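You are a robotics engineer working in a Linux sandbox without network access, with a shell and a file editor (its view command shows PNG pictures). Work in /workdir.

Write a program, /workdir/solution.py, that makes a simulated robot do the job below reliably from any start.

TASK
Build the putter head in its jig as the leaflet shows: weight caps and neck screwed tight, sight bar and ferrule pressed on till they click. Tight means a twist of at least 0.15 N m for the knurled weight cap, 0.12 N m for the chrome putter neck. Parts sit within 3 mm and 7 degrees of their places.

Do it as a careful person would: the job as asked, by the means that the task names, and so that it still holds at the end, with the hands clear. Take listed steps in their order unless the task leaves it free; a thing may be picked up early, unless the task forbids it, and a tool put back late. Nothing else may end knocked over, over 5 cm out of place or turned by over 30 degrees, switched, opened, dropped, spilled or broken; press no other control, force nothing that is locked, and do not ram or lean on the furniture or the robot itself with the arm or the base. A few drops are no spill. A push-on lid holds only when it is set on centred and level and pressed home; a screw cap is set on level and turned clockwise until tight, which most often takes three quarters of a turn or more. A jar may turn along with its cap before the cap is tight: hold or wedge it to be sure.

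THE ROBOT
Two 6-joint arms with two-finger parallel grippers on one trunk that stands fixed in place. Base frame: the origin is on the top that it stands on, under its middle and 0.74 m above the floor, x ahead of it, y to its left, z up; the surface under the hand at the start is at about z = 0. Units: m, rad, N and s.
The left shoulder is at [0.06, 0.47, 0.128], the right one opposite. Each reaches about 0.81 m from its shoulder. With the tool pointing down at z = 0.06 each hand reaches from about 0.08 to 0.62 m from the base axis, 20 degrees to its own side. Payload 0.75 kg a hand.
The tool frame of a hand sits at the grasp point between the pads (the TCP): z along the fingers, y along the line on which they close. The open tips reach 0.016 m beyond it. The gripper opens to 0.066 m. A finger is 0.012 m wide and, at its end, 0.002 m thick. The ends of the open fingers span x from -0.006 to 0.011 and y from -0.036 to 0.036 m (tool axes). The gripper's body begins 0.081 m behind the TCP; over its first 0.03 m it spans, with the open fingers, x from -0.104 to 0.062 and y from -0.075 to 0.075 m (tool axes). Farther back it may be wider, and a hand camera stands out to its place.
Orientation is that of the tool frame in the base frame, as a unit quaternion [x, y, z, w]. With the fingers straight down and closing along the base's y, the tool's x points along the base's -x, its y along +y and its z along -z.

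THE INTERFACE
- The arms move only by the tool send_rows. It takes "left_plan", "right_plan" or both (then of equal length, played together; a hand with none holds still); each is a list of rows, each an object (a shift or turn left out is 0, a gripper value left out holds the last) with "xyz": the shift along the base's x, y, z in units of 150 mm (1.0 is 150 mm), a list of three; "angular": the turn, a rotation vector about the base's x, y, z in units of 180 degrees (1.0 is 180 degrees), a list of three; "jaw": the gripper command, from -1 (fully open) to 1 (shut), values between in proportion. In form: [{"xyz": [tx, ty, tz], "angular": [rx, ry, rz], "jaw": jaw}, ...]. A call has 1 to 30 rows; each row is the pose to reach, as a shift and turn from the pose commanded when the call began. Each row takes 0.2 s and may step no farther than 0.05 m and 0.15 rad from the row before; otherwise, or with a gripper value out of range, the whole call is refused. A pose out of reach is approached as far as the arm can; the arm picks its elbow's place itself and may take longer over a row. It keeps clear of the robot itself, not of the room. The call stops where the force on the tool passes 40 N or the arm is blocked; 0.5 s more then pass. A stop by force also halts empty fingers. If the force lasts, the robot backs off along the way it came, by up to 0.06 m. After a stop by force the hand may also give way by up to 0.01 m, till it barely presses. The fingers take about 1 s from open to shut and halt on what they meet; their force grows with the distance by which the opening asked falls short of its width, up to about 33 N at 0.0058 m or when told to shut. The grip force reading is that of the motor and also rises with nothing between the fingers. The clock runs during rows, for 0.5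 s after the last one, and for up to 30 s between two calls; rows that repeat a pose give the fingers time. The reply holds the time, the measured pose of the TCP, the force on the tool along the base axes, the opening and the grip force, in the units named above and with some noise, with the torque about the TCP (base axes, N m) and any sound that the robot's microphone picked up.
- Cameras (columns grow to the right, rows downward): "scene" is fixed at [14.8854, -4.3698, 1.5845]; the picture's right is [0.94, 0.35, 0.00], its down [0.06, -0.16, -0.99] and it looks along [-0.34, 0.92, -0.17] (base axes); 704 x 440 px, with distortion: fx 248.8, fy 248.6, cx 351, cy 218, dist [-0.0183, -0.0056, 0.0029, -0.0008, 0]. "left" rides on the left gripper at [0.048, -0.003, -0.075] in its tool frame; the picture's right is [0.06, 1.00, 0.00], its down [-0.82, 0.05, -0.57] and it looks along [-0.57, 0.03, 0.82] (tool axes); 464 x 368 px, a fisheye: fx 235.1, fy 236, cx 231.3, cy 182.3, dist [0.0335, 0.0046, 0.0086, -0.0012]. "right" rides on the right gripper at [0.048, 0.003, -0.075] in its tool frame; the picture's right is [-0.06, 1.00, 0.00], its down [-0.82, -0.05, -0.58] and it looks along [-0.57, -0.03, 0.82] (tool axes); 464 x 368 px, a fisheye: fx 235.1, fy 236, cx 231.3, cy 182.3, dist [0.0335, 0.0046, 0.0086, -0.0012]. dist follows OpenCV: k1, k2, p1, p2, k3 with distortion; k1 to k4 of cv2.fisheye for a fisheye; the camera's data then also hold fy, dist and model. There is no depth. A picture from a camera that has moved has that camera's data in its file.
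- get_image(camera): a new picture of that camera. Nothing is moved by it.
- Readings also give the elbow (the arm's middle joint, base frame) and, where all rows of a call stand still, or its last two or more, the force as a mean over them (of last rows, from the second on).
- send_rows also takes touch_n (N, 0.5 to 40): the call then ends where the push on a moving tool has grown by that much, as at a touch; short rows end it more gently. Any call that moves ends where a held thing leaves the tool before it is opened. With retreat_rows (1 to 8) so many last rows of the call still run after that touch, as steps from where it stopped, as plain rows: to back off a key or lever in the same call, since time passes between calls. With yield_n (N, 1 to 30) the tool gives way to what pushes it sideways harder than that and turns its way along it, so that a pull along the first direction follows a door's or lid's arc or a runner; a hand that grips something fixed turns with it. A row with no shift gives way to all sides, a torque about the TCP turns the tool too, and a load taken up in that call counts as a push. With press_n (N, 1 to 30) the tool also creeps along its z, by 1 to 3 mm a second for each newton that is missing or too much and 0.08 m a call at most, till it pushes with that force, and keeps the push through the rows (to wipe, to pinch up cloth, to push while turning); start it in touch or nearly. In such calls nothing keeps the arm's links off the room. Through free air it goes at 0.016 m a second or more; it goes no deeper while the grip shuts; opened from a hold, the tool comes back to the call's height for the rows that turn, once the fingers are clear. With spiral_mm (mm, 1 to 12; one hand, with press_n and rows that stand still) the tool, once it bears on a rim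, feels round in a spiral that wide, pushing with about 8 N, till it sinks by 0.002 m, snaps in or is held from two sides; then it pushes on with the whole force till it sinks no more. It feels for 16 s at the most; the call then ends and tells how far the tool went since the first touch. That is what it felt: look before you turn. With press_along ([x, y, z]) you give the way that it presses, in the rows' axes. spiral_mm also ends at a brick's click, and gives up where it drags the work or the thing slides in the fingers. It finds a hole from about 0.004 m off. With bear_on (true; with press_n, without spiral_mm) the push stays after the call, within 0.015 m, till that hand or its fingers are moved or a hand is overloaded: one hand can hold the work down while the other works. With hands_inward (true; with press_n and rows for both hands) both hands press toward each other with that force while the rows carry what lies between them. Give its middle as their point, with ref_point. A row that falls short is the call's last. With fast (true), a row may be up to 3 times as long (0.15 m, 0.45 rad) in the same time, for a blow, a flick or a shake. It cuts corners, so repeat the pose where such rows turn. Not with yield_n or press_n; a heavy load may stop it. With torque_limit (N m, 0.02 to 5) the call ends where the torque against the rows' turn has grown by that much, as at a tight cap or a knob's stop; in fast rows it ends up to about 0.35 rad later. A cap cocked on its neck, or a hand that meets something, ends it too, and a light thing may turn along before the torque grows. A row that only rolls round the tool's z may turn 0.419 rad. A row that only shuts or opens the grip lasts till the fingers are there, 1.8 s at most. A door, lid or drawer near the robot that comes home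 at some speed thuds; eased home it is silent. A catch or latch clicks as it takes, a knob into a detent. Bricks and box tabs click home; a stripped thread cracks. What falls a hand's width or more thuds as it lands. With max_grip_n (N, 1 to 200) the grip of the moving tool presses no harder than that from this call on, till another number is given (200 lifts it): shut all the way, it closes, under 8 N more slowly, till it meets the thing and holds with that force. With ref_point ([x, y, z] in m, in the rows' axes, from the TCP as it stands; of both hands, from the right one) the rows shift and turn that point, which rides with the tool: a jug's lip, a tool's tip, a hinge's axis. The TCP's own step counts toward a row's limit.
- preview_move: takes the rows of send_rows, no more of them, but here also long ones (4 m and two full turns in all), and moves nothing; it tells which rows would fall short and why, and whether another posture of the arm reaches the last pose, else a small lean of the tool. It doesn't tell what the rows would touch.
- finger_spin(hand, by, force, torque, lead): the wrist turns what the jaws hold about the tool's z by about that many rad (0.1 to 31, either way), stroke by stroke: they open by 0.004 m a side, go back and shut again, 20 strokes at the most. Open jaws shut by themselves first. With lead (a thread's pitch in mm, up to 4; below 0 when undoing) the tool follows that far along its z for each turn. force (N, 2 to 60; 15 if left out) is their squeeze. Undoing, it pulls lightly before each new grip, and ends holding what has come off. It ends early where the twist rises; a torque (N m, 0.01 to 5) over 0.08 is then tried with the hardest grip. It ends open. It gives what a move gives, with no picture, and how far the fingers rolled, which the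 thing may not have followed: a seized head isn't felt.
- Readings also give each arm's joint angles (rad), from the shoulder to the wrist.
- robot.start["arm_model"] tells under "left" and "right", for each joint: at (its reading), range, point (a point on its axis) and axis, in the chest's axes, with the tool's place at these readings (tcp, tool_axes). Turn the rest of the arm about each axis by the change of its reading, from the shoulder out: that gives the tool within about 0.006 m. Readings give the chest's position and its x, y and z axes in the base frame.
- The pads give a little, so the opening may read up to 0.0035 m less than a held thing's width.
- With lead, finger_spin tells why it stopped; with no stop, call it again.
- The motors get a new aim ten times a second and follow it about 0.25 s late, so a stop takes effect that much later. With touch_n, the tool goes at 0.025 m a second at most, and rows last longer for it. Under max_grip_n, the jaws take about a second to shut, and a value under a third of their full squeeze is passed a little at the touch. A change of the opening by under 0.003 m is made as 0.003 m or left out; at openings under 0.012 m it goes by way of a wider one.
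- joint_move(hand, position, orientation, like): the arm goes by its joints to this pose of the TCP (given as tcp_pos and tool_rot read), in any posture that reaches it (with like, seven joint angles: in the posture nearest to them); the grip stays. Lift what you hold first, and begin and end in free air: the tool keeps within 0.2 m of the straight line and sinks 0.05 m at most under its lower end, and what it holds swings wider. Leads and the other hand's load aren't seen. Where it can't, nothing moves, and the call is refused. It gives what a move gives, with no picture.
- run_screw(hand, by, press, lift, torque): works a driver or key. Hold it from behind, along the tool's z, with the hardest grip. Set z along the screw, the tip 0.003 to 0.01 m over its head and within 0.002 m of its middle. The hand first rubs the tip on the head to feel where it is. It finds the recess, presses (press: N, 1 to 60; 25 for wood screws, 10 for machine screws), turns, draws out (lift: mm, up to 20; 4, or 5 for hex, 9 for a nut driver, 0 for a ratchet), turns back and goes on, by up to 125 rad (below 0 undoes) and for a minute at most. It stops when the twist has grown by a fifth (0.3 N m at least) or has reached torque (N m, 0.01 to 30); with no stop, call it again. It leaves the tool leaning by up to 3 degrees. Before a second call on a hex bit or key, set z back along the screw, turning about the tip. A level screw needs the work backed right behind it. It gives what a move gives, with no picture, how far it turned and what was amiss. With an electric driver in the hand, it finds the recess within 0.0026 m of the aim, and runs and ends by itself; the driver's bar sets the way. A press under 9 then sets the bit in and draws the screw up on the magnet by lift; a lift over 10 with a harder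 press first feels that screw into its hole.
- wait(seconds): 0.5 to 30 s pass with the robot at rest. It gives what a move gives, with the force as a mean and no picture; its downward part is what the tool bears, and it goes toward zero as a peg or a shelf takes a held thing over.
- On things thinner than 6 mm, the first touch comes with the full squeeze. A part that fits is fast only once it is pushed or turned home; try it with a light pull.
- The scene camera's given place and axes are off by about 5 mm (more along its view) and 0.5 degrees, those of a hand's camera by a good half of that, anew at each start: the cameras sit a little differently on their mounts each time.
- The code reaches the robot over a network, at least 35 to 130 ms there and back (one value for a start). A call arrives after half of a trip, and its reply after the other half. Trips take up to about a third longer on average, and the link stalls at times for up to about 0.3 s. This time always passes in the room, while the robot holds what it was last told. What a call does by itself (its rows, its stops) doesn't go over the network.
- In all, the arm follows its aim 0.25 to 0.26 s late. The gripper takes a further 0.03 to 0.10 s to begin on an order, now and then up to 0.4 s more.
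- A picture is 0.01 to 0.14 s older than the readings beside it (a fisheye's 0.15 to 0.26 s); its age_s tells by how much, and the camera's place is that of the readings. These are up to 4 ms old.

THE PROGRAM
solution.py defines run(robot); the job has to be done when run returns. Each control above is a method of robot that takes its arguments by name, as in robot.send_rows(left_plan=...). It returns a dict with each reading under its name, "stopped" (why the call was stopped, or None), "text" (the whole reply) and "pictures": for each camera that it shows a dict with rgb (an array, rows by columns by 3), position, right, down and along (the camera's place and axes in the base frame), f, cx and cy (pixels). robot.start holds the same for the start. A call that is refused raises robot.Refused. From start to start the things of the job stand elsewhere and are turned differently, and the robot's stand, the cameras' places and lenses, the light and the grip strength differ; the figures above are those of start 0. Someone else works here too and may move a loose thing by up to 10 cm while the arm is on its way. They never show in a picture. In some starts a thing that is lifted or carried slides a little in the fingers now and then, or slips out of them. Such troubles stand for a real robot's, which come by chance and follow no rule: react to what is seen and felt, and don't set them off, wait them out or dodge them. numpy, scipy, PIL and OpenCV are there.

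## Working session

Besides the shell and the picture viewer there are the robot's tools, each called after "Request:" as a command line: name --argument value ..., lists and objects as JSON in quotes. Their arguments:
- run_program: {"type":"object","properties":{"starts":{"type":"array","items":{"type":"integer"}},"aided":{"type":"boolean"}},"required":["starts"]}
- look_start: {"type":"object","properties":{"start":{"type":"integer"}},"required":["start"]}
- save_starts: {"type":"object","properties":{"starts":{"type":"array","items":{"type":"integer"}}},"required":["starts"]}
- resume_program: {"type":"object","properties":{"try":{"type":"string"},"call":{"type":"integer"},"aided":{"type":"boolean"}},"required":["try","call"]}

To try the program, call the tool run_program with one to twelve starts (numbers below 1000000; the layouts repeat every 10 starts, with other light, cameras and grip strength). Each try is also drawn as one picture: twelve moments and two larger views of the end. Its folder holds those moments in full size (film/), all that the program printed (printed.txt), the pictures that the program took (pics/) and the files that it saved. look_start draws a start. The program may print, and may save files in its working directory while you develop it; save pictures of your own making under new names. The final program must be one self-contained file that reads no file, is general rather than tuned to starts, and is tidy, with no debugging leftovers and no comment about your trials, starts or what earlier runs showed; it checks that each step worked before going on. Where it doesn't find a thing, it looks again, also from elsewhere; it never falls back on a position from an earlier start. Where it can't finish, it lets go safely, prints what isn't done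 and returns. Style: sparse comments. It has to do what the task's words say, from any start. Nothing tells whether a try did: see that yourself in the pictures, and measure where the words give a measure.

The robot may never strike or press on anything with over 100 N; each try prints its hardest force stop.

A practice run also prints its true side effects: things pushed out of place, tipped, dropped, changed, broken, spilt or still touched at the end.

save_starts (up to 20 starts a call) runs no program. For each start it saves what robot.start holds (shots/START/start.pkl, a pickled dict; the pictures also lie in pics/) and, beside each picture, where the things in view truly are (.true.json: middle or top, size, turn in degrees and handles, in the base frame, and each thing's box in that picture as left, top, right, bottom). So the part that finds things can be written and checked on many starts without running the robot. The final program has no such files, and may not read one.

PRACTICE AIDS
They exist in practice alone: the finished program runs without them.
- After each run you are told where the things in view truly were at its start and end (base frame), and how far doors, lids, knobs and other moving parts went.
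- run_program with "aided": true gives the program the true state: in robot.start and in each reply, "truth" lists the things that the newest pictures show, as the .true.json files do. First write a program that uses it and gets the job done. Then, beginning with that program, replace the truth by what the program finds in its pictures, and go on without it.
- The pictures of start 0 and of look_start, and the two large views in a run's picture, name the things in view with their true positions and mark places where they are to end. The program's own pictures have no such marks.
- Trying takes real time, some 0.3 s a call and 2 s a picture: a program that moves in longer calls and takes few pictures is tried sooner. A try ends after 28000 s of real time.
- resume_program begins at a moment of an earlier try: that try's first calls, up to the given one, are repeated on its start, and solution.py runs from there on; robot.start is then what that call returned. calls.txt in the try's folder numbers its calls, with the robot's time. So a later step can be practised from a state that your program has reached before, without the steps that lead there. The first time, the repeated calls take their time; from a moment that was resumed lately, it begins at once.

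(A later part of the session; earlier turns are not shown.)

```bash
cd /workdir && cat src/c_see.py src/d_find.py
```

```text
# ---------------------------------------------------------------- pictures

def camera_pose(pic):
    return pose(pic["position"], orthogonal(np.c_[pic["right"], pic["down"], pic["along"]]))


class View:
    """A picture, with its camera as a body."""

    def __init__(self, pic, camera):
        self.camera = camera
        self.rgb = pic["rgb"].astype(np.float32)
        self.size = np.array(self.rgb.shape[1::-1])
        self.f = np.array([pic["f"], pic.get("fy", pic["f"])])
        self.c = np.array([pic["cx"], pic["cy"]])
        self.dist = np.array(pic.get("dist", np.zeros(5)), float)
        self.fisheye = pic.get("model") == "fisheye"
        r, g, b = self.rgb[::3, ::3].reshape(-1, 3).T
        green = (g > 1.15 * r) & (g > 1.05 * b) & (g > 50)
        self.gain = np.ones(3)
        if green.sum() > 200:
            seen = np.array([np.median(c[green]) for c in (r, g, b)]) / TABLE
            self.gain = seen[1] * (seen / seen[1]) ** 0.5

    def bent(self, angle):
        k, a2 = self.dist, angle * angle
        return angle * (1 + a2 * (k[0] + a2 * (k[1] + a2 * (k[2] + a2 * k[3]))))

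    def distorted(self, xy):
        k1, k2, p1, p2, k3 = self.dist
        x, y = xy[..., 0], xy[..., 1]
        r2 = np.minimum(x * x + y * y, 4.0)
        radial = 1 + r2 * (k1 + r2 * (k2 + r2 * k3))
        return np.stack([x * radial + 2 * p1 * x * y + p2 * (r2 + 2 * x * x),
                         y * radial + p1 * (r2 + 2 * y * y) + 2 * p2 * x * y], -1)

    def project(self, P):
        Q = apply(inv(self.camera.world()), P)
        if self.fisheye:
            r = norm(Q[..., :2]) + 1e-12
            xy = Q[..., :2] * (self.bent(np.minimum(np.arctan2(r, Q[..., 2]), 1.7)) / r)[..., None]
        else:
            xy = self.distorted(Q[..., :2] / np.maximum(Q[..., 2:], 1e-3))
        return xy * self.f + self.c

    def rays(self, uv):
        xy = (uv - self.c) / self.f
        if self.fisheye:
            r = norm(xy) + 1e-12
            angle = r.copy()
            for _ in range(6):
                angle *= r / self.bent(angle)
            d = np.c_[xy * (np.sin(angle) / r)[:, None], np.cos(angle)]
        else:
            plain = xy.copy()
            for _ in range(6):
                plain += xy - self.distorted(plain)
            d = unit(np.c_[plain, np.ones(len(xy))])
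        return d @ self.camera.world()[:3, :3].T

    def eye(self):
        return self.camera.world()[:3, 3]

    def inside(self, uv, margin=5):
        ok = ((uv > margin) & (uv < self.size - 1 - margin)).all(-1)
        return ok & (norm(uv - self.c) < 1.12 * self.f[0] - margin) if self.fisheye else ok

    def sample(self, uv, image=None):
        image = self.rgb if image is None else image
        return cv2.remap(image, uv.astype(np.float32), None, cv2.INTER_LINEAR, borderMode=cv2.BORDER_REPLICATE)

    def predict(self, bodies, uv):
        rays = self.rays(uv)
        _, colour, facing, owner = cast(bodies, self.eye(), rays)
        colour *= (SIDE_SHADE + (1 - SIDE_SHADE) * np.maximum(facing, 0))[:, None]
        for k in np.unique(owner[colour[:, 0] < 0]):
            shiny = (colour[:, 0] < 0) & (owner == k)
            behind = cast(bodies[:k] + bodies[k + 1:], self.eye(), rays[shiny])[1]
            colour[shiny] = MIRROR_SHADE * np.where(behind < 0, GREY, behind)
        return colour, owner


SIDE_SHADE, MIRROR_SHADE = 0.68, 0.85
TAPS = np.arange(-3.75, 4, 0.5)
WINDOW = np.exp(-0.5 * (TAPS / 2.0) ** 2)
WINDOW /= WINDOW.sum()


class Edges:
    """Points on the visible edges of some bodies, each with the colours expected across it."""

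    def __init__(self, view, scene, bodies, spacing=3.0, most=450):
        self.view, self.bodies = view, bodies
        eye = view.eye()
        found = [self.points(body, scene, eye, spacing, most) for body in bodies]
        self.which = np.concatenate([np.full(len(f[0]), k) for k, f in enumerate(found)])
        self.local, self.along, self.solid = (np.concatenate([f[i] for f in found]) for i in range(3))
        uv, self.normal = self.pixels()
        taps = (uv[:, None] + TAPS[:, None] * self.normal[:, None]).reshape(-1, 2)
        colours, owner = view.predict(scene, taps)
        colours, owner = colours.reshape(-1, len(TAPS), 3), owner.reshape(-1, len(TAPS))
        mid = len(TAPS) // 2
        keep = norm(colours[:, mid] - colours[:, mid - 1]) > 8
        keep &= ~np.isin(owner, [k for k, b in enumerate(scene) if b.name in VAGUE]).any(1)
        self.colours = gaussian_filter1d(colours, 1.6, axis=1, mode="nearest")
        for name in ("which", "local", "along", "solid", "normal", "colours"):
            setattr(self, name, getattr(self, name)[keep])

    def points(self, body, scene, eye, spacing, most):
        T = body.world()
        lines = [s.edges(apply(inv(T), eye)) for s in body.solids]
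        a, b = np.vstack([l[0] for l in lines]), np.vstack([l[1] for l in lines])
        solid = np.concatenate([np.full(len(l[0]), k) for k, l in enumerate(lines)])
        marks = np.linspace(0, 1, 5)[:, None, None]
        length = norm(np.diff(self.view.project(apply(T, a + marks * (b - a))), axis=0)).sum(0)
        ends = np.cumsum(length)
        run = np.arange(spacing / 2, ends[-1], spacing)
        line = np.searchsorted(ends, run)
        local = b[line] + (a - b)[line] * ((ends[line] - run) / length[line])[:, None]
        P = apply(T, local)
        keep = np.flatnonzero(self.view.inside(self.view.project(P)))
        to = P[keep] - eye
        keep = keep[cast(scene, eye, unit(to))[0] > norm(to) - 0.3 * MM]
        if len(keep) > most:
            keep = keep[np.linspace(0, len(keep) - 1, most).astype(int)]
        return local[keep], unit(b - a)[line[keep]], solid[line[keep]]

    def world(self, local=None):
        local = self.local if local is None else local
        P = np.empty_like(local)
        for k, body in enumerate(self.bodies):
            P[self.which == k] = apply(body.world(), local[self.which == k])
        return P

    def pixels(self):
        uv = self.view.project(self.world())
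        t = unit(self.view.project(self.world(self.local + 1e-5 * self.along)) - uv)
        return uv, np.c_[-t[:, 1], t[:, 0]]

    def match(self, reach):
        """How well each edge's colours fit the picture at each shift along its normal."""
        self.uv, _ = self.pixels()
        self.shifts = np.arange(-reach, reach + 0.25, 0.5)
        offsets = np.arange(TAPS[0] - reach, TAPS[-1] + reach + 0.25, 0.5)
        seen = self.view.sample(self.uv[:, None] + offsets[:, None] * self.normal[:, None])
        seen = np.lib.stride_tricks.sliding_window_view(seen, len(TAPS), axis=1)
        want = np.minimum(self.colours * self.view.gain, 252).transpose(0, 2, 1)
        want_mean, seen_mean = want @ WINDOW, seen @ WINDOW
        want = want - want_mean[..., None]
        want_power = (want ** 2 @ WINDOW).sum(-1)[:, None] + 1.0
        seen_power = ((seen ** 2) @ WINDOW - seen_mean ** 2).sum(-1)
        common = np.maximum(np.einsum("nsck,nck->ns", seen, want * WINDOW), 0)
        self.shape = common ** 2 / (want_power * (seen_power + 12.0))
        self.common = common
        strength = np.log(np.maximum(common / want_power, 1e-3))
        tone = np.log(seen_mean + 25) - np.log(want_mean + 25)[:, None]
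        bright = tone.mean(-1)
        hue = norm(tone - bright[..., None])
        odd = (strength / 1.1) ** 2 + (bright / np.where(bright < 0, 0.55, 0.35)) ** 2 + (hue / 0.25) ** 2
        self.score = self.shape ** 2 * np.exp(-0.5 * odd)
        self.weight = np.minimum(1.0, 0.25 + np.sqrt(want_power[:, 0]) / 40)

    def peaks(self, expected, spread):
        """The shift of the best match near the expected one, and its score."""
        rows = np.arange(len(self.score))
        inner = self.score[:, 1:-1]
        top = (inner >= self.score[:, :-2]) & (inner >= self.score[:, 2:])
        near = np.exp(-0.5 * ((self.shifts[1:-1] - expected[:, None]) / spread) ** 2)
        j = (inner * top * near).argmax(1) + 1
        lo, mid, hi = (self.shape[rows, j + k] for k in (-1, 0, 1))
        fine = np.clip(0.5 * (hi - lo) / np.maximum(2 * mid - lo - hi, 1e-6), -1, 1)
        return self.shifts[j] + 0.5 * fine, self.score[rows, j] * top[rows, j - 1]

    def slopes(self, movers):
        """Pixels along each normal for a nudge of each mover, in its parent's axes."""
        P = self.world()
        uv = self.view.project(P)
        g = np.stack([((self.view.project(P + 1e-6 * e) - uv) * self.normal).sum(1) for e in np.eye(3)], 1) / 1e-6
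        columns = []
        for mover in movers:
            axes = np.eye(3) if mover.parent is None else mover.parent.world()[:3, :3]
            sign = np.array([b.rides_on(mover) for b in self.bodies], float) - self.view.camera.rides_on(mover)
            lever = np.cross(P - mover.world()[:3, 3], g)
            columns.append(np.c_[g @ axes, lever @ axes] * sign[self.which, None])
        return np.hstack(columns)

    def agreement(self):
        """For each body: the share of its edges that the picture shows in their places, and their number."""
        shift, score = self.peaks(np.zeros(len(self.uv)), 1.0)
        good = np.minimum(1, score / 0.4) * np.exp(-0.5 * (shift / 0.9) ** 2)
        total = np.bincount(self.which, self.weight, len(self.bodies))
        hits = np.bincount(self.which, self.weight * good, len(self.bodies))
        return {b: (h / (t + 1), t) for b, h, t in zip(self.bodies, hits, total)}


def sigma(xy, z, tilt, yaw):
    return np.array([xy * MM, xy * MM, z * MM, tilt * DEG, tilt * DEG, yaw * DEG]) + 1e-7


def fit(view, scene, bodies, loose, reaches=(6, 3, 2), priors=None):
    """Moves the loose bodies (body: its uncertainty) until the edges of `bodies` match the picture."""
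    movers = list(loose)
    priors = {m: m.T.copy() for m in movers} | (priors or {})
    stiffness = np.diag(1 / np.concatenate([loose[m] for m in movers]) ** 2)
    for reach in reaches:
        edges = Edges(view, scene, bodies, 3.0 if reach < 4 else 4.0)
        if len(edges.local) < 5:
            return {b: (0.0, 0.0) for b in bodies}
        edges.match(reach + 1)
        J = edges.slopes(movers)
        drift = np.concatenate([gap(m.T, priors[m]) for m in movers])
        x = np.zeros(J.shape[1])
        for spread in np.geomspace(reach, max(0.6, reach / 5), 7):
            shift, score = edges.peaks(J @ x, 1.5 * spread)
            w = edges.weight * score / (1 + ((shift - J @ x) / spread) ** 2) ** 2 / max(0.7, spread) ** 2
            x = np.linalg.solve((J.T * w) @ J + stiffness, J.T @ (w * shift) - stiffness @ drift)
        for k, m in enumerate(movers):
            m.T = nudged(m.T, x[6 * k:6 * k + 6])
    edges.match(2)
    return edges.agreement()


def slide_search(view, scene, bodies, mover, nudges, keep=1):
    """The poses of `mover`, out of the given nudges, at which the bodies' edges best meet the picture."""
    edges = Edges(view, scene, bodies, 4.0, 160)
    home = mover.T
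    if len(edges.local) < 5:
        return [home]
    sides = np.minimum(edges.colours[:, [2, -3]] * view.gain, 252)
    want = np.log(sides + 25)
    step = want[:, 1] - want[:, 0]
    image = np.log(cv2.GaussianBlur(view.rgb, (0, 0), 1.2) + 25)
    axes = np.eye(3) if mover.parent is None else mover.parent.world()[:3, :3]
    sign = (np.array([b.rides_on(mover) for b in bodies], float) - view.camera.rides_on(mover))[edges.which]
    P, pivot = edges.world(), mover.world()[:3, 3]
    scores = []
    for chunk in np.array_split(nudges, len(nudges) // 400 + 1):
        turn, shift = rot(chunk[:, 3:] @ axes.T), chunk[:, :3] @ axes.T
        ahead = (P - pivot) @ turn.transpose(0, 2, 1) + pivot + shift[:, None]
        back = (P - pivot - shift[:, None]) @ turn + pivot
        uv = view.project(np.where(sign[:, None] > 0, ahead, np.where(sign[:, None] < 0, back, P)))
        a, b = (view.sample(uv + s * edges.normal, image) for s in (-2.5, 2.5))
        contrast = np.clip(((b - a) * step).sum(-1) / ((step ** 2).sum(-1) + 0.02), 0, 1)
        wrong = (((a - want[:, 0]) ** 2 + (b - want[:, 1]) ** 2).sum(-1))
        scores.append((contrast * np.exp(-wrong / 1.0) * view.inside(uv, 2)).sum(1))
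    scores = np.concatenate(scores)
    best = []
    for _ in range(keep):
        k = scores.argmax()
        best.append(nudged(home, nudges[k]))
        scores[(np.abs(nudges - nudges[k]) <= 0.16 * np.ptp(nudges, axis=0)).all(1)] = -1
    return best


def grid(x=0, y=0, z=0, rx=0, ry=0, rz=0):
    """All nudges from spans (half width, step) in mm and degrees."""
    spans = [np.arange(-s[0], s[0] + 1e-6, s[1]) if s else np.zeros(1) for s in (x, y, z, rx, ry, rz)]
    return np.stack(np.meshgrid(*spans), -1).reshape(-1, 6) * [MM, MM, MM, DEG, DEG, DEG]


# ---------------------------------------------------------------- finding things anywhere

def tones(rgb):
    """Brightness and two hues, scaled so that 1 is a telling difference."""
    r, g, b = np.moveaxis(np.log(np.asarray(rgb, np.float32) + 20), -1, 0)
    return np.stack([(r + g + b) / 3 / 0.4, (r - g) / 0.16, (b - g) / 0.2], -1)


class Plan:
    """A picture redrawn as seen from straight above, true to scale at one height."""

    def __init__(self, view, hiders, centre, half, step, z=0.0):
        self.view, self.step, self.z = view, step, z
        self.corner = np.asarray(centre[:2]) - half
        n = np.round(2 * np.broadcast_to(half, 2) / step).astype(int)
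        x, y = np.meshgrid(self.corner[0] + step * np.arange(n[0]), self.corner[1] + step * np.arange(n[1]))
        P = np.stack([x, y, np.full_like(x, z)], -1)
        uv = view.project(P)
        ahead = unit(P - view.eye()) @ view.camera.world()[:3, 2]
        self.seen = view.inside(uv, 2) & (ahead > (0.2 if view.fisheye else 0.5))
        self.seen[self.seen] = cast(hiders, view.eye(), unit(P[self.seen] - view.eye()))[3] < 0
        blur = max(0.5, 0.4 * step * view.f[0] / max(view.eye()[2] - z, 0.05))
        self.tones = tones(view.sample(uv, cv2.GaussianBlur(view.rgb, (0, 0), blur)) / view.gain)

    def like(self, colour):
        return (np.exp(-0.5 * ((self.tones - tones(colour)) ** 2).sum(-1)) * self.seen).astype(np.float32)

    def green(self):
        bright, red, blue = np.moveaxis(self.tones - tones(TABLE), -1, 0)
        return self.seen & (np.abs(red) < 1.2) & (np.abs(blue) < 1.2) & (np.abs(bright) < 1.5)

    def pick(self, image, P):
        uv = ((P[..., :2] - self.corner) / self.step).astype(np.float32)
        return cv2.remap(image.astype(np.float32), uv, None, cv2.INTER_LINEAR)


def stencil(bodies, step):
    """Masks by colour of some bodies seen from above, about the first one's origin; None is their surround."""
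    origin = bodies[0].world()[:3, 3] * [1, 1, 0]
    reach = max(norm(apply(b.world(), np.vstack(s.edges(UP)))[:, :2] - origin[:2]).max() for b in bodies for s in b.solids)
    rim = max(2, round(0.15 * reach / step))
    n = int(reach / step) + rim + 1
    x, y = np.meshgrid(*2 * [np.arange(-n, n + 1) * step])
    _, colour, _, owner = cast(bodies, origin + 3 * UP, unit(np.c_[x.ravel(), y.ravel(), np.full(x.size, -3.0)]))
    body = (owner >= 0).reshape(x.shape)
    masks = {None: (cv2.dilate(body.astype(np.uint8), np.ones((2 * rim + 1,) * 2)) > 0) & ~body}
    for c in np.unique(colour[(owner >= 0) & (colour[:, 0] > 0)], axis=0):
        mask = (colour == c).all(1).reshape(x.shape) & body
        if mask.sum() > 0.015 * body.sum():
            masks[tuple(c)] = mask
    return {c: m.astype(np.float32) / m.sum() ** 0.5 for c, m in masks.items()}


def sightings(plan, bodies, turns, count):
    """The likeliest poses of the first body, turned about the vertical and slid from where it is."""
    masks = stencil(bodies, plan.step)
    maps = {c: plan.like(c) for c in masks if c}
    main = max(maps, key=lambda c: masks[c].sum())
    maps[None] = plan.seen * (1 - np.clip(2 * maps[main], 0, 1))
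    size = len(masks[None])
    scores = []
    for turn in turns:
        M = cv2.getRotationMatrix2D((size // 2, size // 2), -turn / DEG, 1)
        shares = {c: cv2.filter2D(maps[c] + 0.3 * ~plan.seen, -1, cv2.warpAffine(m, M, m.shape), borderType=0) / m.sum()
                  for c, m in masks.items()}
        scores.append(sum(masks[c].sum() * np.log(np.maximum(share, 0) + 0.1) for c, share in shares.items()))
    scores, home, found = np.array(scores), bodies[0].world(), []
    for _ in range(count):
        k, row, col = np.unravel_index(scores.argmax(), scores.shape)
        found.append(pose(np.r_[plan.corner + plan.step * np.array([col, row]), home[2, 3]], rot(UP * turns[k]) @ home[:3, :3]))
        near = size // 5 + 1
        scores[np.abs(wrap(turns - turns[k])) < 0.6, max(0, row - near):row + near, max(0, col - near):col + near] = -np.inf
    return found


def leaflet_pose(plans, work):
    """Where a tent of the leaflet's size, facing the work, best covers the paper seen on the green table."""
    maps = []
    for plan in plans:
        green = cv2.morphologyEx(plan.green().astype(np.uint8), cv2.MORPH_OPEN, np.ones((5, 5)))
        if green.sum() < 500:
            continue
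        table = cv2.fillConvexPoly(np.zeros_like(green), cv2.convexHull(cv2.findNonZero(green)), 1)
        bright, red, blue = np.moveaxis(plan.tones - tones((190, 186, 175)), -1, 0)
        paper = plan.seen & (table > 0) & (bright > -1.8) & (np.abs(red) < 0.9) & (np.abs(blue) < 0.9)
        maps.append((plan, cv2.GaussianBlur(paper - 1.5 * plan.green(), (0, 0), 1.5)))

    def scores(places, n):
        u, v = (a.ravel() for a in np.meshgrid((np.arange(2 * n) + 0.5) / n - 1, (np.arange(n) + 0.5) / n))
        P = np.vstack([np.c_[0.21 * u, s * 0.097 * (1 - v), 0 * v] for s in (1, -1)]
                      + [np.c_[0 * u + s * 0.21, 0.097 * u * (1 - v), 0 * v] for s in (1, -1)])
        P += np.outer(np.tile(v, 4), [0, 0.045, 0.265])
        area = np.vstack([np.outer(0 * u + 0.42, [0, s * 0.265, 0.097 - s * 0.045]) for s in (1, -1)]
                         + [np.outer(0.194 * (1 - v), [s * 0.265, 0, 0]) for s in (1, -1)]) / len(u)
        turn = rot(UP * places[:, 2:]).transpose(0, 2, 1)
        P, area = P @ turn + np.c_[places[:, :2], 0 * places[:, 0]][:, None], area @ turn
        total = 0
        for plan, image in maps:
            to = P - plan.view.eye()
            ground = plan.view.eye() + to * (plan.view.eye()[2] / np.maximum(-to[..., 2:], 1e-3))
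            total = total + (plan.pick(image, ground) * np.maximum(-(area * to).sum(-1), 0) / norm(to) ** 3).sum(1)
        return total

    if not maps:
        return None, 0.0
    best = np.array([0.35, 0.0, 0.0])
    for n, spans in ((4, ((400, 25), (550, 50), (90, 10))), (8, ((40, 8), (64, 16), (10, 2.5))), (14, ((9, 3), (16, 4), (3, 1)))):
        places = best + grid(x=spans[0], y=spans[1], rz=spans[2])[:, [0, 1, 5]]
        behind = np.sin(places[:, 2]) * (work[0] - places[:, 0]) < np.cos(places[:, 2]) * (work[1] - places[:, 1])
        places[behind, 2] += np.pi
        score = np.concatenate([scores(chunk, n) for chunk in np.array_split(places, len(places) // 500 + 1)])
        best = places[score.argmax()]
    return flat(best[0], best[1], 0, best[2]), score.max()
```

```bash
cd /workdir && cat src/e_arm.py src/f_cell.py
```

```text
# ---------------------------------------------------------------- arms

class Failed(Exception):
    pass


class Chain:
    """Kinematics of one six-joint arm in the base frame."""
    JOINTS = [0, 1, 3, 4, 5, 6]

    def __init__(self, start, side):
        m = start["arm_model"][side]
        chest = pose(start["chest position"], np.array(start["chest axes"]).T)
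        self.zero, self.range = (np.array(m[k], float)[self.JOINTS] for k in ("at", "range"))
        self.points = apply(chest, np.array(m["point"])[self.JOINTS])
        self.axes = unit(np.array(m["axis"])[self.JOINTS]) @ chest[:3, :3].T
        self.tool = chest @ pose(m["tcp"], orthogonal(np.array(m["tool_axes"]).T))
        self.upright, points, axes = self.frames(np.zeros(6))
        self.shoulder, self.wrist = points[1], apply(inv(self.upright), points[4])
        self.links = points[2] - points[1], points[4] - points[2]
        self.signs = np.sign(axes[range(6), [2, 1, 1, 2, 1, 2]])

    def frames(self, q):
        """The tool's pose, and each joint's point and axis."""
        T, points, axes = np.eye(4), [], []
        for p, a, R in zip(self.points, self.axes, rot(self.axes * (q - self.zero)[:, None])):
            points.append(apply(T, p))
            axes.append(T[:3, :3] @ a)
            T = T @ pose(p - R @ p, R)
        return T @ self.tool, np.array(points), np.array(axes)

    def pose(self, q):
        return self.frames(q)[0]

    def jacobian(self, q):
        T, points, axes = self.frames(q)
        return T, np.vstack([np.cross(axes, T[:3, 3] - points).T, axes.T])

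    def spare(self, goal):
        """How much farther the wrist could stretch."""
        return norm(np.array(self.links)).sum() - norm(apply(goal, self.wrist) - self.shoulder)

    def solve(self, goal, near=None):
        """The elbow-up joint angles that reach the goal, or None."""
        to = apply(goal, self.wrist) - self.shoulder
        d, (a, b) = norm(to), norm(np.array(self.links))
        if not 0.1 < d < a + b - 0.3 * MM:
            return None
        heading, lean = np.arctan2(to[1], to[0]), np.arctan2(norm(to[:2]), to[2])
        upper = lean - np.arccos((a * a + d * d - b * b) / (2 * a * d)) - np.arctan2(*self.links[0][[0, 2]])
        fore = lean + np.arccos((b * b + d * d - a * a) / (2 * b * d)) - np.arctan2(*self.links[1][[0, 2]])
        hand = Rotation.from_euler("ZY", [heading, fore]).inv() * Rotation.from_matrix(goal[:3, :3] @ self.upright[:3, :3].T)
        q = np.r_[heading, upper, fore - upper, hand.as_euler("ZYZ")] * self.signs
        if near is not None:
            q = near + wrap(q - near)
        for _ in range(2):
            T, J = self.jacobian(q)
            q = q + np.linalg.solve(J.T @ J + 1e-7 * np.eye(6), J.T @ gap(goal, T))
        return q


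TIP, PAD_MIDDLE, WIDEST = 16.15 * MM, 2.7 * MM, 66 * MM
STIFFNESS = np.array([52.0, 102.0, 102.0, 12.0, 16.0, 6.0])
STILL = 0.25e-3
FINGER_POINTS = np.vstack([np.linspace(s.starts[:4], s.starts[4:8], 10).reshape(-1, 3) for s in sum(finger_solids(1), [])[:2]])
FINGER_POINTS = np.vstack([FINGER_POINTS, (FINGER_POINTS[::2] + FINGER_POINTS[1::2]) / 2])
PALM_POINTS = np.array([(x, y, z) for x in range(-100, 63, 16) for y in range(-75, 76, 15) for z in (-83, -111)
                        if abs(y) <= 30 or abs(x) <= 36] + [(x, y, -64) for x in (36, 56) for y in (-14, 0, 14)]) * MM


class Arm:
    """One arm. Its joints sag and stick, so each command leads the wanted angle by `sag` and `slack`."""

    def __init__(self, robot, side, start):
        self.robot, self.side = robot, side
        self.chain = Chain(start, side)
        self.offset, self.slack = np.zeros(6), np.zeros(6)
        self.tool = Body("tool", [])
        self.fingers, self.bodies = [], []
        for s in (1, -1):
            finger, knuckle = finger_solids(s)
            self.fingers.append(Body("finger", finger, None, self.tool))
            self.bodies += [self.fingers[-1], Body("knuckle", knuckle, None, self.fingers[-1])]
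        self.camera = Body("camera", [], inv(self.chain.tool) @ camera_pose(start["pictures"][side]), self.tool)
        self.held, self.sounds = None, []
        self.read(start)
        self.aim = self.q + self.sag(self.q)

    def read(self, reply):
        self.reply = reply
        q = np.array(reply[self.side + "_joint angles"], float)[Chain.JOINTS]
        T, J = self.chain.jacobian(q)
        told = pose(reply[self.side + "_tcp_pos"], Rotation.from_quat(reply[self.side + "_tool_rot"]).as_matrix())
        trust = np.array([4.0, 4.0, 4.0, 0.4, 0.4, 0.4]) ** 2
        self.q = q + np.linalg.solve((J.T * trust) @ J + np.eye(6), J.T @ (trust * gap(told, T)))
        self.force, self.torque = (np.array(reply[self.side + key], float) for key in ("_ft_force", "_wrist_torque"))
        self.width = reply[self.side + "_gripper_width"]
        self.tool.T = self.chain.pose(self.q + self.offset)
        for s, finger in zip((1, -1), self.fingers):
            finger.T = pose((0, s * self.width / 2, 0))

    def believe(self, T):
        """Takes T as the tool's true pose."""
        now, J = self.chain.jacobian(self.q + self.offset)
        for _ in range(4):
            self.offset = self.offset + np.linalg.solve(J.T @ J + 1e-5 * np.eye(6), J.T @ gap(T, now))
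            now, J = self.chain.jacobian(self.q + self.offset)
        self.tool.T = now

    def angles(self, goal, near=None):
        """The readings at which the tool is truly at the goal, or None."""
        q = self.chain.solve(goal, near)
        if q is None:
            return None
        q = q - self.offset
        return q if ((q > self.chain.range[:, 0] + 0.04) & (q < self.chain.range[:, 1] - 0.04)).all() else None

    def levers(self, q):
        T, points, axes = self.chain.frames(q)
        return np.einsum("ijk,ik->ij", np.cross(np.array([points[2], points[4], T[:3, 3]]) - points[:, None], UP), axes)

    def sag(self, q):
        weights = [[0, 0, 0], [22, 31, -2], [0, 0, 36], [0, 0, 16], [0, 0, 16], [0, 0, 0]]
        return (self.levers(q) * weights).sum(1) * 1e-3

    def play(self, q):
        return np.array([4.0, 1.5 + 22.4 * abs(self.levers(q)[1, 1]), 8.8, 2.0, 2.0, 5.0]) * 1e-3

    def send(self, aims, jaw=None, hold=1, **options):
        """Sends joint commands as rows, cut into steps and calls of the allowed size."""
        steps, last = [], self.aim
        for aim in aims:
            d = gap(self.chain.pose(aim), self.chain.pose(last))
            n = int(max(norm(d[:3]) / 0.04, norm(d[3:]) / 0.125, np.abs(aim - last).max() / 0.125)) + 1
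            steps += list(np.linspace(last, aim, n + 1)[1:])
            last = aim
        steps += [last] * hold
        for first in range(0, len(steps), 30):
            origin, rows = self.chain.pose(self.aim), []
            for self.aim in steps[first:first + 30]:
                d = gap(self.chain.pose(self.aim), origin)
                rows.append({"xyz": (d[:3] / 0.15).tolist(), "angular": (d[3:] / np.pi).tolist()})
                if jaw is not None:
                    rows[-1]["jaw"] = jaw
            self.read(self.robot.send_rows(**{self.side + "_plan": rows}, **options))
            if self.reply["stopped"]:
                self.resync()
                return False
        return True

    def resync(self):
        """Guesses the command anew after the robot has changed it by itself."""
        self.aim, self.slack = self.q + self.sag(self.q), np.zeros(6)

    def follow(self, path, touching=False, **options):
        """Runs through joint angles; in free air it then learns where the command stands."""
        aims, before = [], self.q
        last = before
        for q in path:
            stride = q - last
            slack = np.sign(stride) * self.play(q) * (np.abs(stride) > STILL)
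            if not aims and np.abs(slack - self.slack).max() > 3e-3:
                aims.append(last + self.sag(last) + 0.8 * slack)
            aims.append(q + self.sag(q) + slack)
            last = q
        if not self.send(aims, **options):
            return False
        self.slack = slack
        if not touching:
            play, lead = self.play(self.q), self.aim - self.q - self.sag(self.q)
            moved = np.where(np.abs(stride) > 2e-3, stride, self.q - before)
            expected = np.where(np.abs(self.q - before) > 1.5e-3, np.sign(moved) * play, np.clip(lead, -play, play))
            self.aim = self.aim + min(0.9, 0.35 + 4 * np.abs(self.q - before).max()) * (expected - lead)
        return True

    def line(self, goal, step=0.015, **options):
        d = gap(goal, self.tool.T)
        n = int(max(norm(d[:3]) / step, norm(d[3:]) / 0.1)) + 1
        path = [self.angles(nudged(self.tool.T, d * k / n), self.q) for k in range(1, n + 1)]
        if any(q is None for q in path):
            raise Failed(f"the {self.side} arm can't reach")
        return self.follow(path, **options)

    def dipped(self, point, z):
        """The joint angles at which the shoulder alone has brought a point of the tool to a height."""
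        T, J = self.chain.jacobian(self.q + self.offset)
        rate = J[2, 1] + np.cross(J[3:, 1], T[:3, :3] @ point)[2]
        return self.q + np.eye(6)[1] * (z - apply(T, point)[2]) / rate

    def steer(self, goal, point, within, above=0.0, span=0.0, tries=16):
        """Moves single joints till a dip from `above` would bring the point to where the goal has it."""
        want = apply(goal, point)
        for k in range(tries):  # dev
            if True:  # dev
                high = apply(self.tool.T, point)[2] - want[2] - above
                T, J = self.chain.jacobian(self.dipped(point, want[2]) + self.offset)
                lever, turn = T[:3, :3] @ point, gap(goal, T)[3:]
                miss = np.r_[(want - apply(T, point))[:2], turn[2] * span]
                if norm(miss[:2]) > 3 * MM or norm(turn[:2]) > 1.2 * DEG:
                    self.line(raised(goal, above))
                elif abs(high) > 1.2 * MM:
                    self.follow([self.dipped(point, want[2] + above)])
                elif norm(miss) > within * (1 + k / tries):
                    wrist = np.vstack([(J[:3] + np.cross(J[3:].T, lever).T)[:2], J[5] * span])[:, 3:]
                    step = np.linalg.solve(wrist.T @ wrist + 1e-5 * np.eye(3), wrist.T @ miss)
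                    effect = np.abs(step) * norm(wrist.T)
                    self.follow([self.q + np.r_[0, 0, 0, step * (effect >= min(0.6 * within, effect.max()))]])
                else:
                    break
        note(" steer", k, miss / MM, high / MM, turn / DEG)  # dev

    def open(self, width=WIDEST):
        self.send([self.aim], jaw=float(np.clip(1 - 2 * width / WIDEST, -1, 1)), hold=2)

    def look(self):
        return View(self.robot.get_image(camera=self.side)["pictures"][self.side], self.camera)

    def calibrate(self, pic):
        """Finds the camera's place on the gripper from the fingers in its picture."""
        view, given = View(pic, self.camera), self.camera.T
        self.camera.T = slide_search(view, self.bodies, self.fingers, self.camera, grid(x=(7, 0.5), y=(7, 0.5), z=(6, 2)))[0]
        return fit(view, self.bodies, self.fingers, {self.camera: sigma(3, 3, 0.2, 0.2)}, (8, 4, 3, 2), {self.camera: given})

    def outline(self, q, width):
        """Points on the fingers, and spheres round the rest of the arm, with their radii."""
        T, points, axes = self.chain.frames(q + self.offset)
        fingers = np.vstack([(FINGER_POINTS + [0, width / 2, 0]) * [1, s, 1] for s in (1, -1)])
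        along = np.linspace(0, 1, 24)[:, None]
        upper = rot(axes[1] * -0.197 * self.chain.signs[1]) @ (points[2] - points[1]) * 0.98
        links = [(points[1] + along * upper, 0.02), (points[2] + along * (points[4] - points[2]), 0.036),
                 (points[4] + 0.45 * along[::3] * (T[:3, 3] - points[4]), 0.036), (apply(T, PALM_POINTS), 0.006)]
        return apply(T, fingers), np.vstack([p for p, _ in links]), np.concatenate([np.full(len(p), r) for p, r in links])

    def room(self, q, width, things):
        """The least gap to the things and the table: of the fingers, and of the rest of the arm."""
        fingers, centres, radii = self.outline(q, width)
        P = np.vstack([fingers, centres])
        d = np.min([P[:, 2] + 2 * MM] + [b.distance(P) for b in things], axis=0)
        return d[:len(fingers)].min(), (d[len(fingers):] - radii).min()


# ---------------------------------------------------------------- ways to hold each part

# Where the fingertips go in the part's frame (mm), the heading of the closing line (degrees), the width there.
GRIPS = {
    "frame": [((0, -12, 7), 0, 13.6)],
    "damper": [((0, 0, 8), 90, 10), ((0, 0, 8), 0, 40)],
    "face insert": [((0, 0, 15), 90, 4)],
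    "brass ring": [((0, 0, 2.5), 0, 26)],
    "red ring": [((0, 0, 2.5), 0, 26)],
    "weight cap": [((0, 0, 3), 0, 24)],
    "crown plate": [((0, 24, 1), 0, 34)],
    "sight bar": [((0, 0, 4.5), 0, 10), ((0, 0, 4.5), 90, 54)],
    "neck": [((0, 0, 14), 0, 14)],
    "ferrule": [((0, 0, 5), 0, 14)],
}
ROUND = ("brass ring", "red ring", "weight cap", "neck", "ferrule")
REVERSIBLE = ("damper", "face insert", "sight bar")
SCREWED = ("weight cap", "neck")
DOWN = np.diag([-1.0, 1.0, -1.0])
HOVER = 0.045


class Hold:
    """The tool's pose in the frame of the part that it grips."""

    def __init__(self, name, tips, closing, width, lean, cost):
        R = rot(UP * (closing - 90) * DEG) @ rot([0, -lean * DEG, 0]) @ DOWN
        tips = np.array(tips) * MM + UP * 5 * MM * abs(np.sin(lean * DEG))
        self.T = pose(tips - R @ [0 if name in SCREWED and not lean else PAD_MIDDLE, 0, TIP], R)
        self.width, self.lean = width * MM, lean
        self.cost = cost + 0.08 * abs(lean) + 0.5 * (lean > 0) + 0.7 * (lean != 0)


def holds(name):
    return [Hold(name, tips, closing + flip, width, lean, 0.7 * k) for k, (tips, closing, width) in enumerate(GRIPS[name])
            for flip in ((0,) if name in ROUND else (0, 180)) for lean in (0, -12, 12, -20, 20, -28, 28, -35, 35, -42, 42)]


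def likenesses(name, T):
    """The poses that are as good as T, with a slight liking for T itself."""
    turns = range(0, 360, 30) if name in ROUND else (0, 180) if name in REVERSIBLE else (0,)
    return [(T @ at_mm(0, 0, 0, a), 0.5 * (name in REVERSIBLE and a > 0)) for a in turns]


def agreed(result):
    return sum(share * weight for share, weight in result.values()) / (sum(weight for _, weight in result.values()) + 5)


# ---------------------------------------------------------------- the work cell

class Cell:
    def __init__(self, robot):
        self.robot, self.kit = robot, Kit()
        self.arms = [Arm(robot, side, robot.start) for side in ("right", "left")]
        self.fixtures = [self.kit.leaflet, Body("mast", [Cylinder(0, 0, 50, 0, 700, BLACK)])]
        self.bases = [Body("base", [Cylinder(0, 0, 115, 0, 25, BLACK)], flat(*arm.chain.shoulder[:2])) for arm in self.arms]
        self.offsets = {}

    def scene(self, arm):
        return self.kit.bodies + [self.kit.leaflet] + arm.bodies

    def survey(self):
        for arm in self.arms:
            arm.calibrate(self.robot.start["pictures"][arm.side])
        pic = self.robot.start["pictures"]["scene"]
        view = View(pic, Body("camera", [], camera_pose(pic)))
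        plan = Plan(view, [], (0.3, 0), np.array([0.42, 0.7]), 0.004, 0.01)
        for stand in self.kit.stands:
            family, found = self.kit.family(stand), []
            for stand.T in sightings(plan, family, np.arange(0, 360, 7.5) * DEG, 4):
                found.append((agreed(fit(view, family, family, {stand: sigma(6, 0, 0, 5)}, (7, 4, 2))), stand.T))
            score, stand.T = max(found, key=lambda f: f[0])
            note("survey", stand.name, score, show(stand.T))  # dev
        self.kit.leaflet.T, _ = leaflet_pose([Plan(view, self.kit.bodies, (0.45, 0), np.array([0.6, 0.8]), 0.005)], self.kit.jig.T[:2, 3])

    # ------------------------------------------------------------ planning

    def obstacles(self, *but):
        return [b for b in self.kit.bodies if b not in but] + self.fixtures + self.bases

    def effort(self, arm, T, width, part):
        """How awkward it is to come down to this tool pose; infinite where it can't be done."""
        spare = min(arm.chain.spare(T), arm.chain.spare(raised(T, HOVER)))
        q = arm.angles(T) if spare > 6 * MM else None
        if q is None or abs(q[5]) > 2.8 or q[4] < 0.25:
            return np.inf
        things = [b for b in self.obstacles(part) if b in self.fixtures or norm(b.world()[:2, 3] - T[:2, 3]) < 0.3]
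        fingers, rest = arm.room(q, width + 5 * MM, things)
        if fingers < 0.3 * MM or rest < -10 * MM:
            return np.inf
        return 2 / (1 + fingers / MM) + max(0, 1 - rest / 0.03) ** 2 * 3 + max(0, 1 - spare / 0.03) ** 2 * 3 + 0.2 * q[5] ** 2

    def easiest(self, arm, hold, part, poses):
        return min(((self.effort(arm, T @ hold.T, hold.width, part) + cost, T) for T, cost in poses), key=lambda c: c[0])

    def carry_plan(self, part, starts, ends, limit=np.inf):
        """The easiest way for one arm to take the part from one of some poses to one of some others."""
        best = (limit,)
        for hold in sorted(holds(part.name), key=lambda h: h.cost):
            for arm in self.arms:
                if hold.cost < best[0]:
                    first, start = self.easiest(arm, hold, part, starts)
                    if hold.cost + first < best[0]:
                        second, end = self.easiest(arm, hold, part, ends)
                        if hold.cost + first + second < best[0]:
                            best = (hold.cost + first + second, arm, hold, start, end)
        return best

    def free_spots(self, part, count=3):
        """Bare places on the table that both arms reach."""
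        P = np.array([(x, y, 0.004) for x in np.arange(0.08, 0.46, 0.02) for y in np.arange(-0.2, 0.2, 0.02)])
        size = max(norm(s.centre[:2]) + s.radius for s in part.solids)
        room = np.min([b.distance(P) for b in self.obstacles(part)], axis=0) - size
        spare = np.min([[arm.chain.spare(pose(p + UP * HOVER, DOWN)) for p in P] for arm in self.arms], axis=0)
        score = np.minimum(room, 0.04) + np.minimum(spare, 0.04) - 0.1 * norm(P - self.kit.jig.T[:3, 3])
        score[room < 0.012] = -np.inf
        spots = []
        while len(spots) < count and score.max() > -np.inf:
            spots.append(P[score.argmax()])
            score[norm(P - spots[-1]) < 0.05] = -np.inf
        return spots

    def next_carry(self, part, seat):
        """The arm, hold, start and end of the next carry, and whether it ends at the seat or on the table."""
        starts = likenesses(part.name, part.world())[:None if part.name in ROUND else 1]
        ends = likenesses(part.name, seat)
        cost, *plan = self.carry_plan(part, starts, ends)
        seats = True
        if part.name != "face insert":
            for x, y, _ in self.free_spots(part) if cost > 5 else ():
                for yaw in (0,) if part.name in ROUND else (0, 90, 180, 270):
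                    stop = likenesses(part.name, flat(x, y, 0, yaw_of(seat) + yaw * DEG))[:len(starts)]
                    second = self.carry_plan(part, stop, ends, cost - 3)
                    first = self.carry_plan(part, starts, stop, cost - 3 - second[0]) if len(second) > 1 else second
                    if len(first) > 1:
                        cost, plan, seats = first[0] + second[0] + 3, first[1:], False
        if not plan:
            raise Failed(f"no arm reaches the {part.name} and its place")
        note("plan", part.name, plan[0].side, "lean", plan[1].lean, "cost", cost, seats, show(plan[2] @ plan[1].T), show(plan[3] @ plan[1].T))  # dev
        return *plan, seats

    # ------------------------------------------------------------ moving about

    def route(self, arm, q, height):
        """Joint angles from here to q, lifted so that the hand clears everything on the way."""
        things = self.obstacles(arm.held)
        best = (-np.inf, None)
        for lift, pull in ((0, 0), (0.03, 0), (0.06, 0.03), (0.1, 0.06), (0.16, 0.1), (0.24, 0.12)):
            path = []
            count = int(np.abs(q - arm.q).max() / 0.1) + 4
            for k in np.linspace(0, 1, count + 1)[1:-1]:
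                step = arm.q + k * (q - arm.q)
                T = arm.chain.pose(step + arm.offset)
                arch = min(1.0, 4 * k, 4 * (1 - k))
                T[2, 3] = max(T[2, 3], arm.tool.T[2, 3] * (1 - k) + height * k) + lift * arch
                inward = unit((arm.chain.shoulder - T[:3, 3]) * [1, 1, 0])
                T[:3, 3] += inward * max(pull * arch, 2 * (4 * MM - arm.chain.spare(T)))
                lifted = arm.angles(T, step)
                path.append(step if lifted is None else lifted)
            near = np.linspace(0, 1, 3)[1:, None]
            checks = np.vstack([a + near * (b - a) for a, b in zip([arm.q] + path, path + [q])])
            hang = 0.02 if arm.held else 0
            room = np.array([min(f - hang, r) for f, r in (arm.room(c, arm.width, things) for c in checks)])
            margin = (room - np.minimum(0.025, np.linspace(room[0], room[-1], len(room)) - 0.004)).min()
            if margin > best[0]:
                best = (margin, path)
            if margin >= 0:
                break
        note("route", arm.side, lift, best[0] / MM, room.min() / MM)  # dev
        return best[1] + [q]

    def travel(self, arm, goal, jaw=None):
        other = self.arms[arm is self.arms[0]]
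        if norm(other.tool.T[:2, 3] - goal[:2, 3]) < 0.45 and other.side not in self.parked:
            self.park(other)
        self.parked.discard(arm.side)
        q = arm.angles(goal)
        if q is None or not arm.follow(self.route(arm, q, goal[2, 3]), jaw=jaw):
            raise Failed(f"the {arm.side} arm didn't get through")

    parked = set()

    def park(self, arm):
        outward = np.sign(arm.chain.shoulder[1])
        T = pose(arm.chain.shoulder * [1, 1, 0] + [0.27, 0.1 * outward, 0.2], rot(UP * 0.35 * outward) @ DOWN)
        arm.follow(self.route(arm, arm.angles(T), T[2, 3]))
        self.parked.add(arm.side)

    # ------------------------------------------------------------ seeing

    def orient(self, arm, view, stand, wide=False):
        """Corrects the arm's pose by a stand in its picture."""
        marks, scene, prior = self.kit.family(stand), self.scene(arm), arm.tool.T
        if wide:
            arm.tool.T = slide_search(view, scene, marks, arm.tool, grid(x=(27, 3), y=(27, 3), z=(10, 5), rz=(6, 3)))[0]
        result = fit(view, scene, marks, {arm.tool: sigma(8, 8, 3, 3)}, (8, 5, 3, 2) if wide else (5, 3, 2), {arm.tool: prior})
        note("orient", arm.side, stand.name, agreed(result), show6(gap(arm.tool.T, prior)))  # dev
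        arm.believe(arm.tool.T)
        self.offsets[arm.side, stand] = arm.offset
        return agreed(result)

    def refine(self, arm, view, part, loose, nudges=None):
        """Corrects a part's pose; returns how well the picture shows it."""
        scene, home, found = self.scene(arm), part.T, []
        for k, part.T in enumerate([home] + ([] if nudges is None else slide_search(view, scene, [part], part, nudges, 2))):
            share, weight = fit(view, scene, [part], {part: loose}, (4, 2, 2))[part]
            found.append((share + 0.08 * (k == 0), share, part.T))
        _, share, part.T = max(found, key=lambda f: f[0])
        note("refine", part.name, [round(f[1], 2) for f in found], weight, show6(gap(part.T, home)))  # dev
        return share

    def stand_of(self, body):
        return body if body.parent is None else self.stand_of(body.parent)

    def go_over(self, arm, goal, stand, jaw=None):
        arm.offset = self.offsets.get((arm.side, stand), arm.offset)
        arm.read(arm.reply)
        self.travel(arm, goal, jaw)
```

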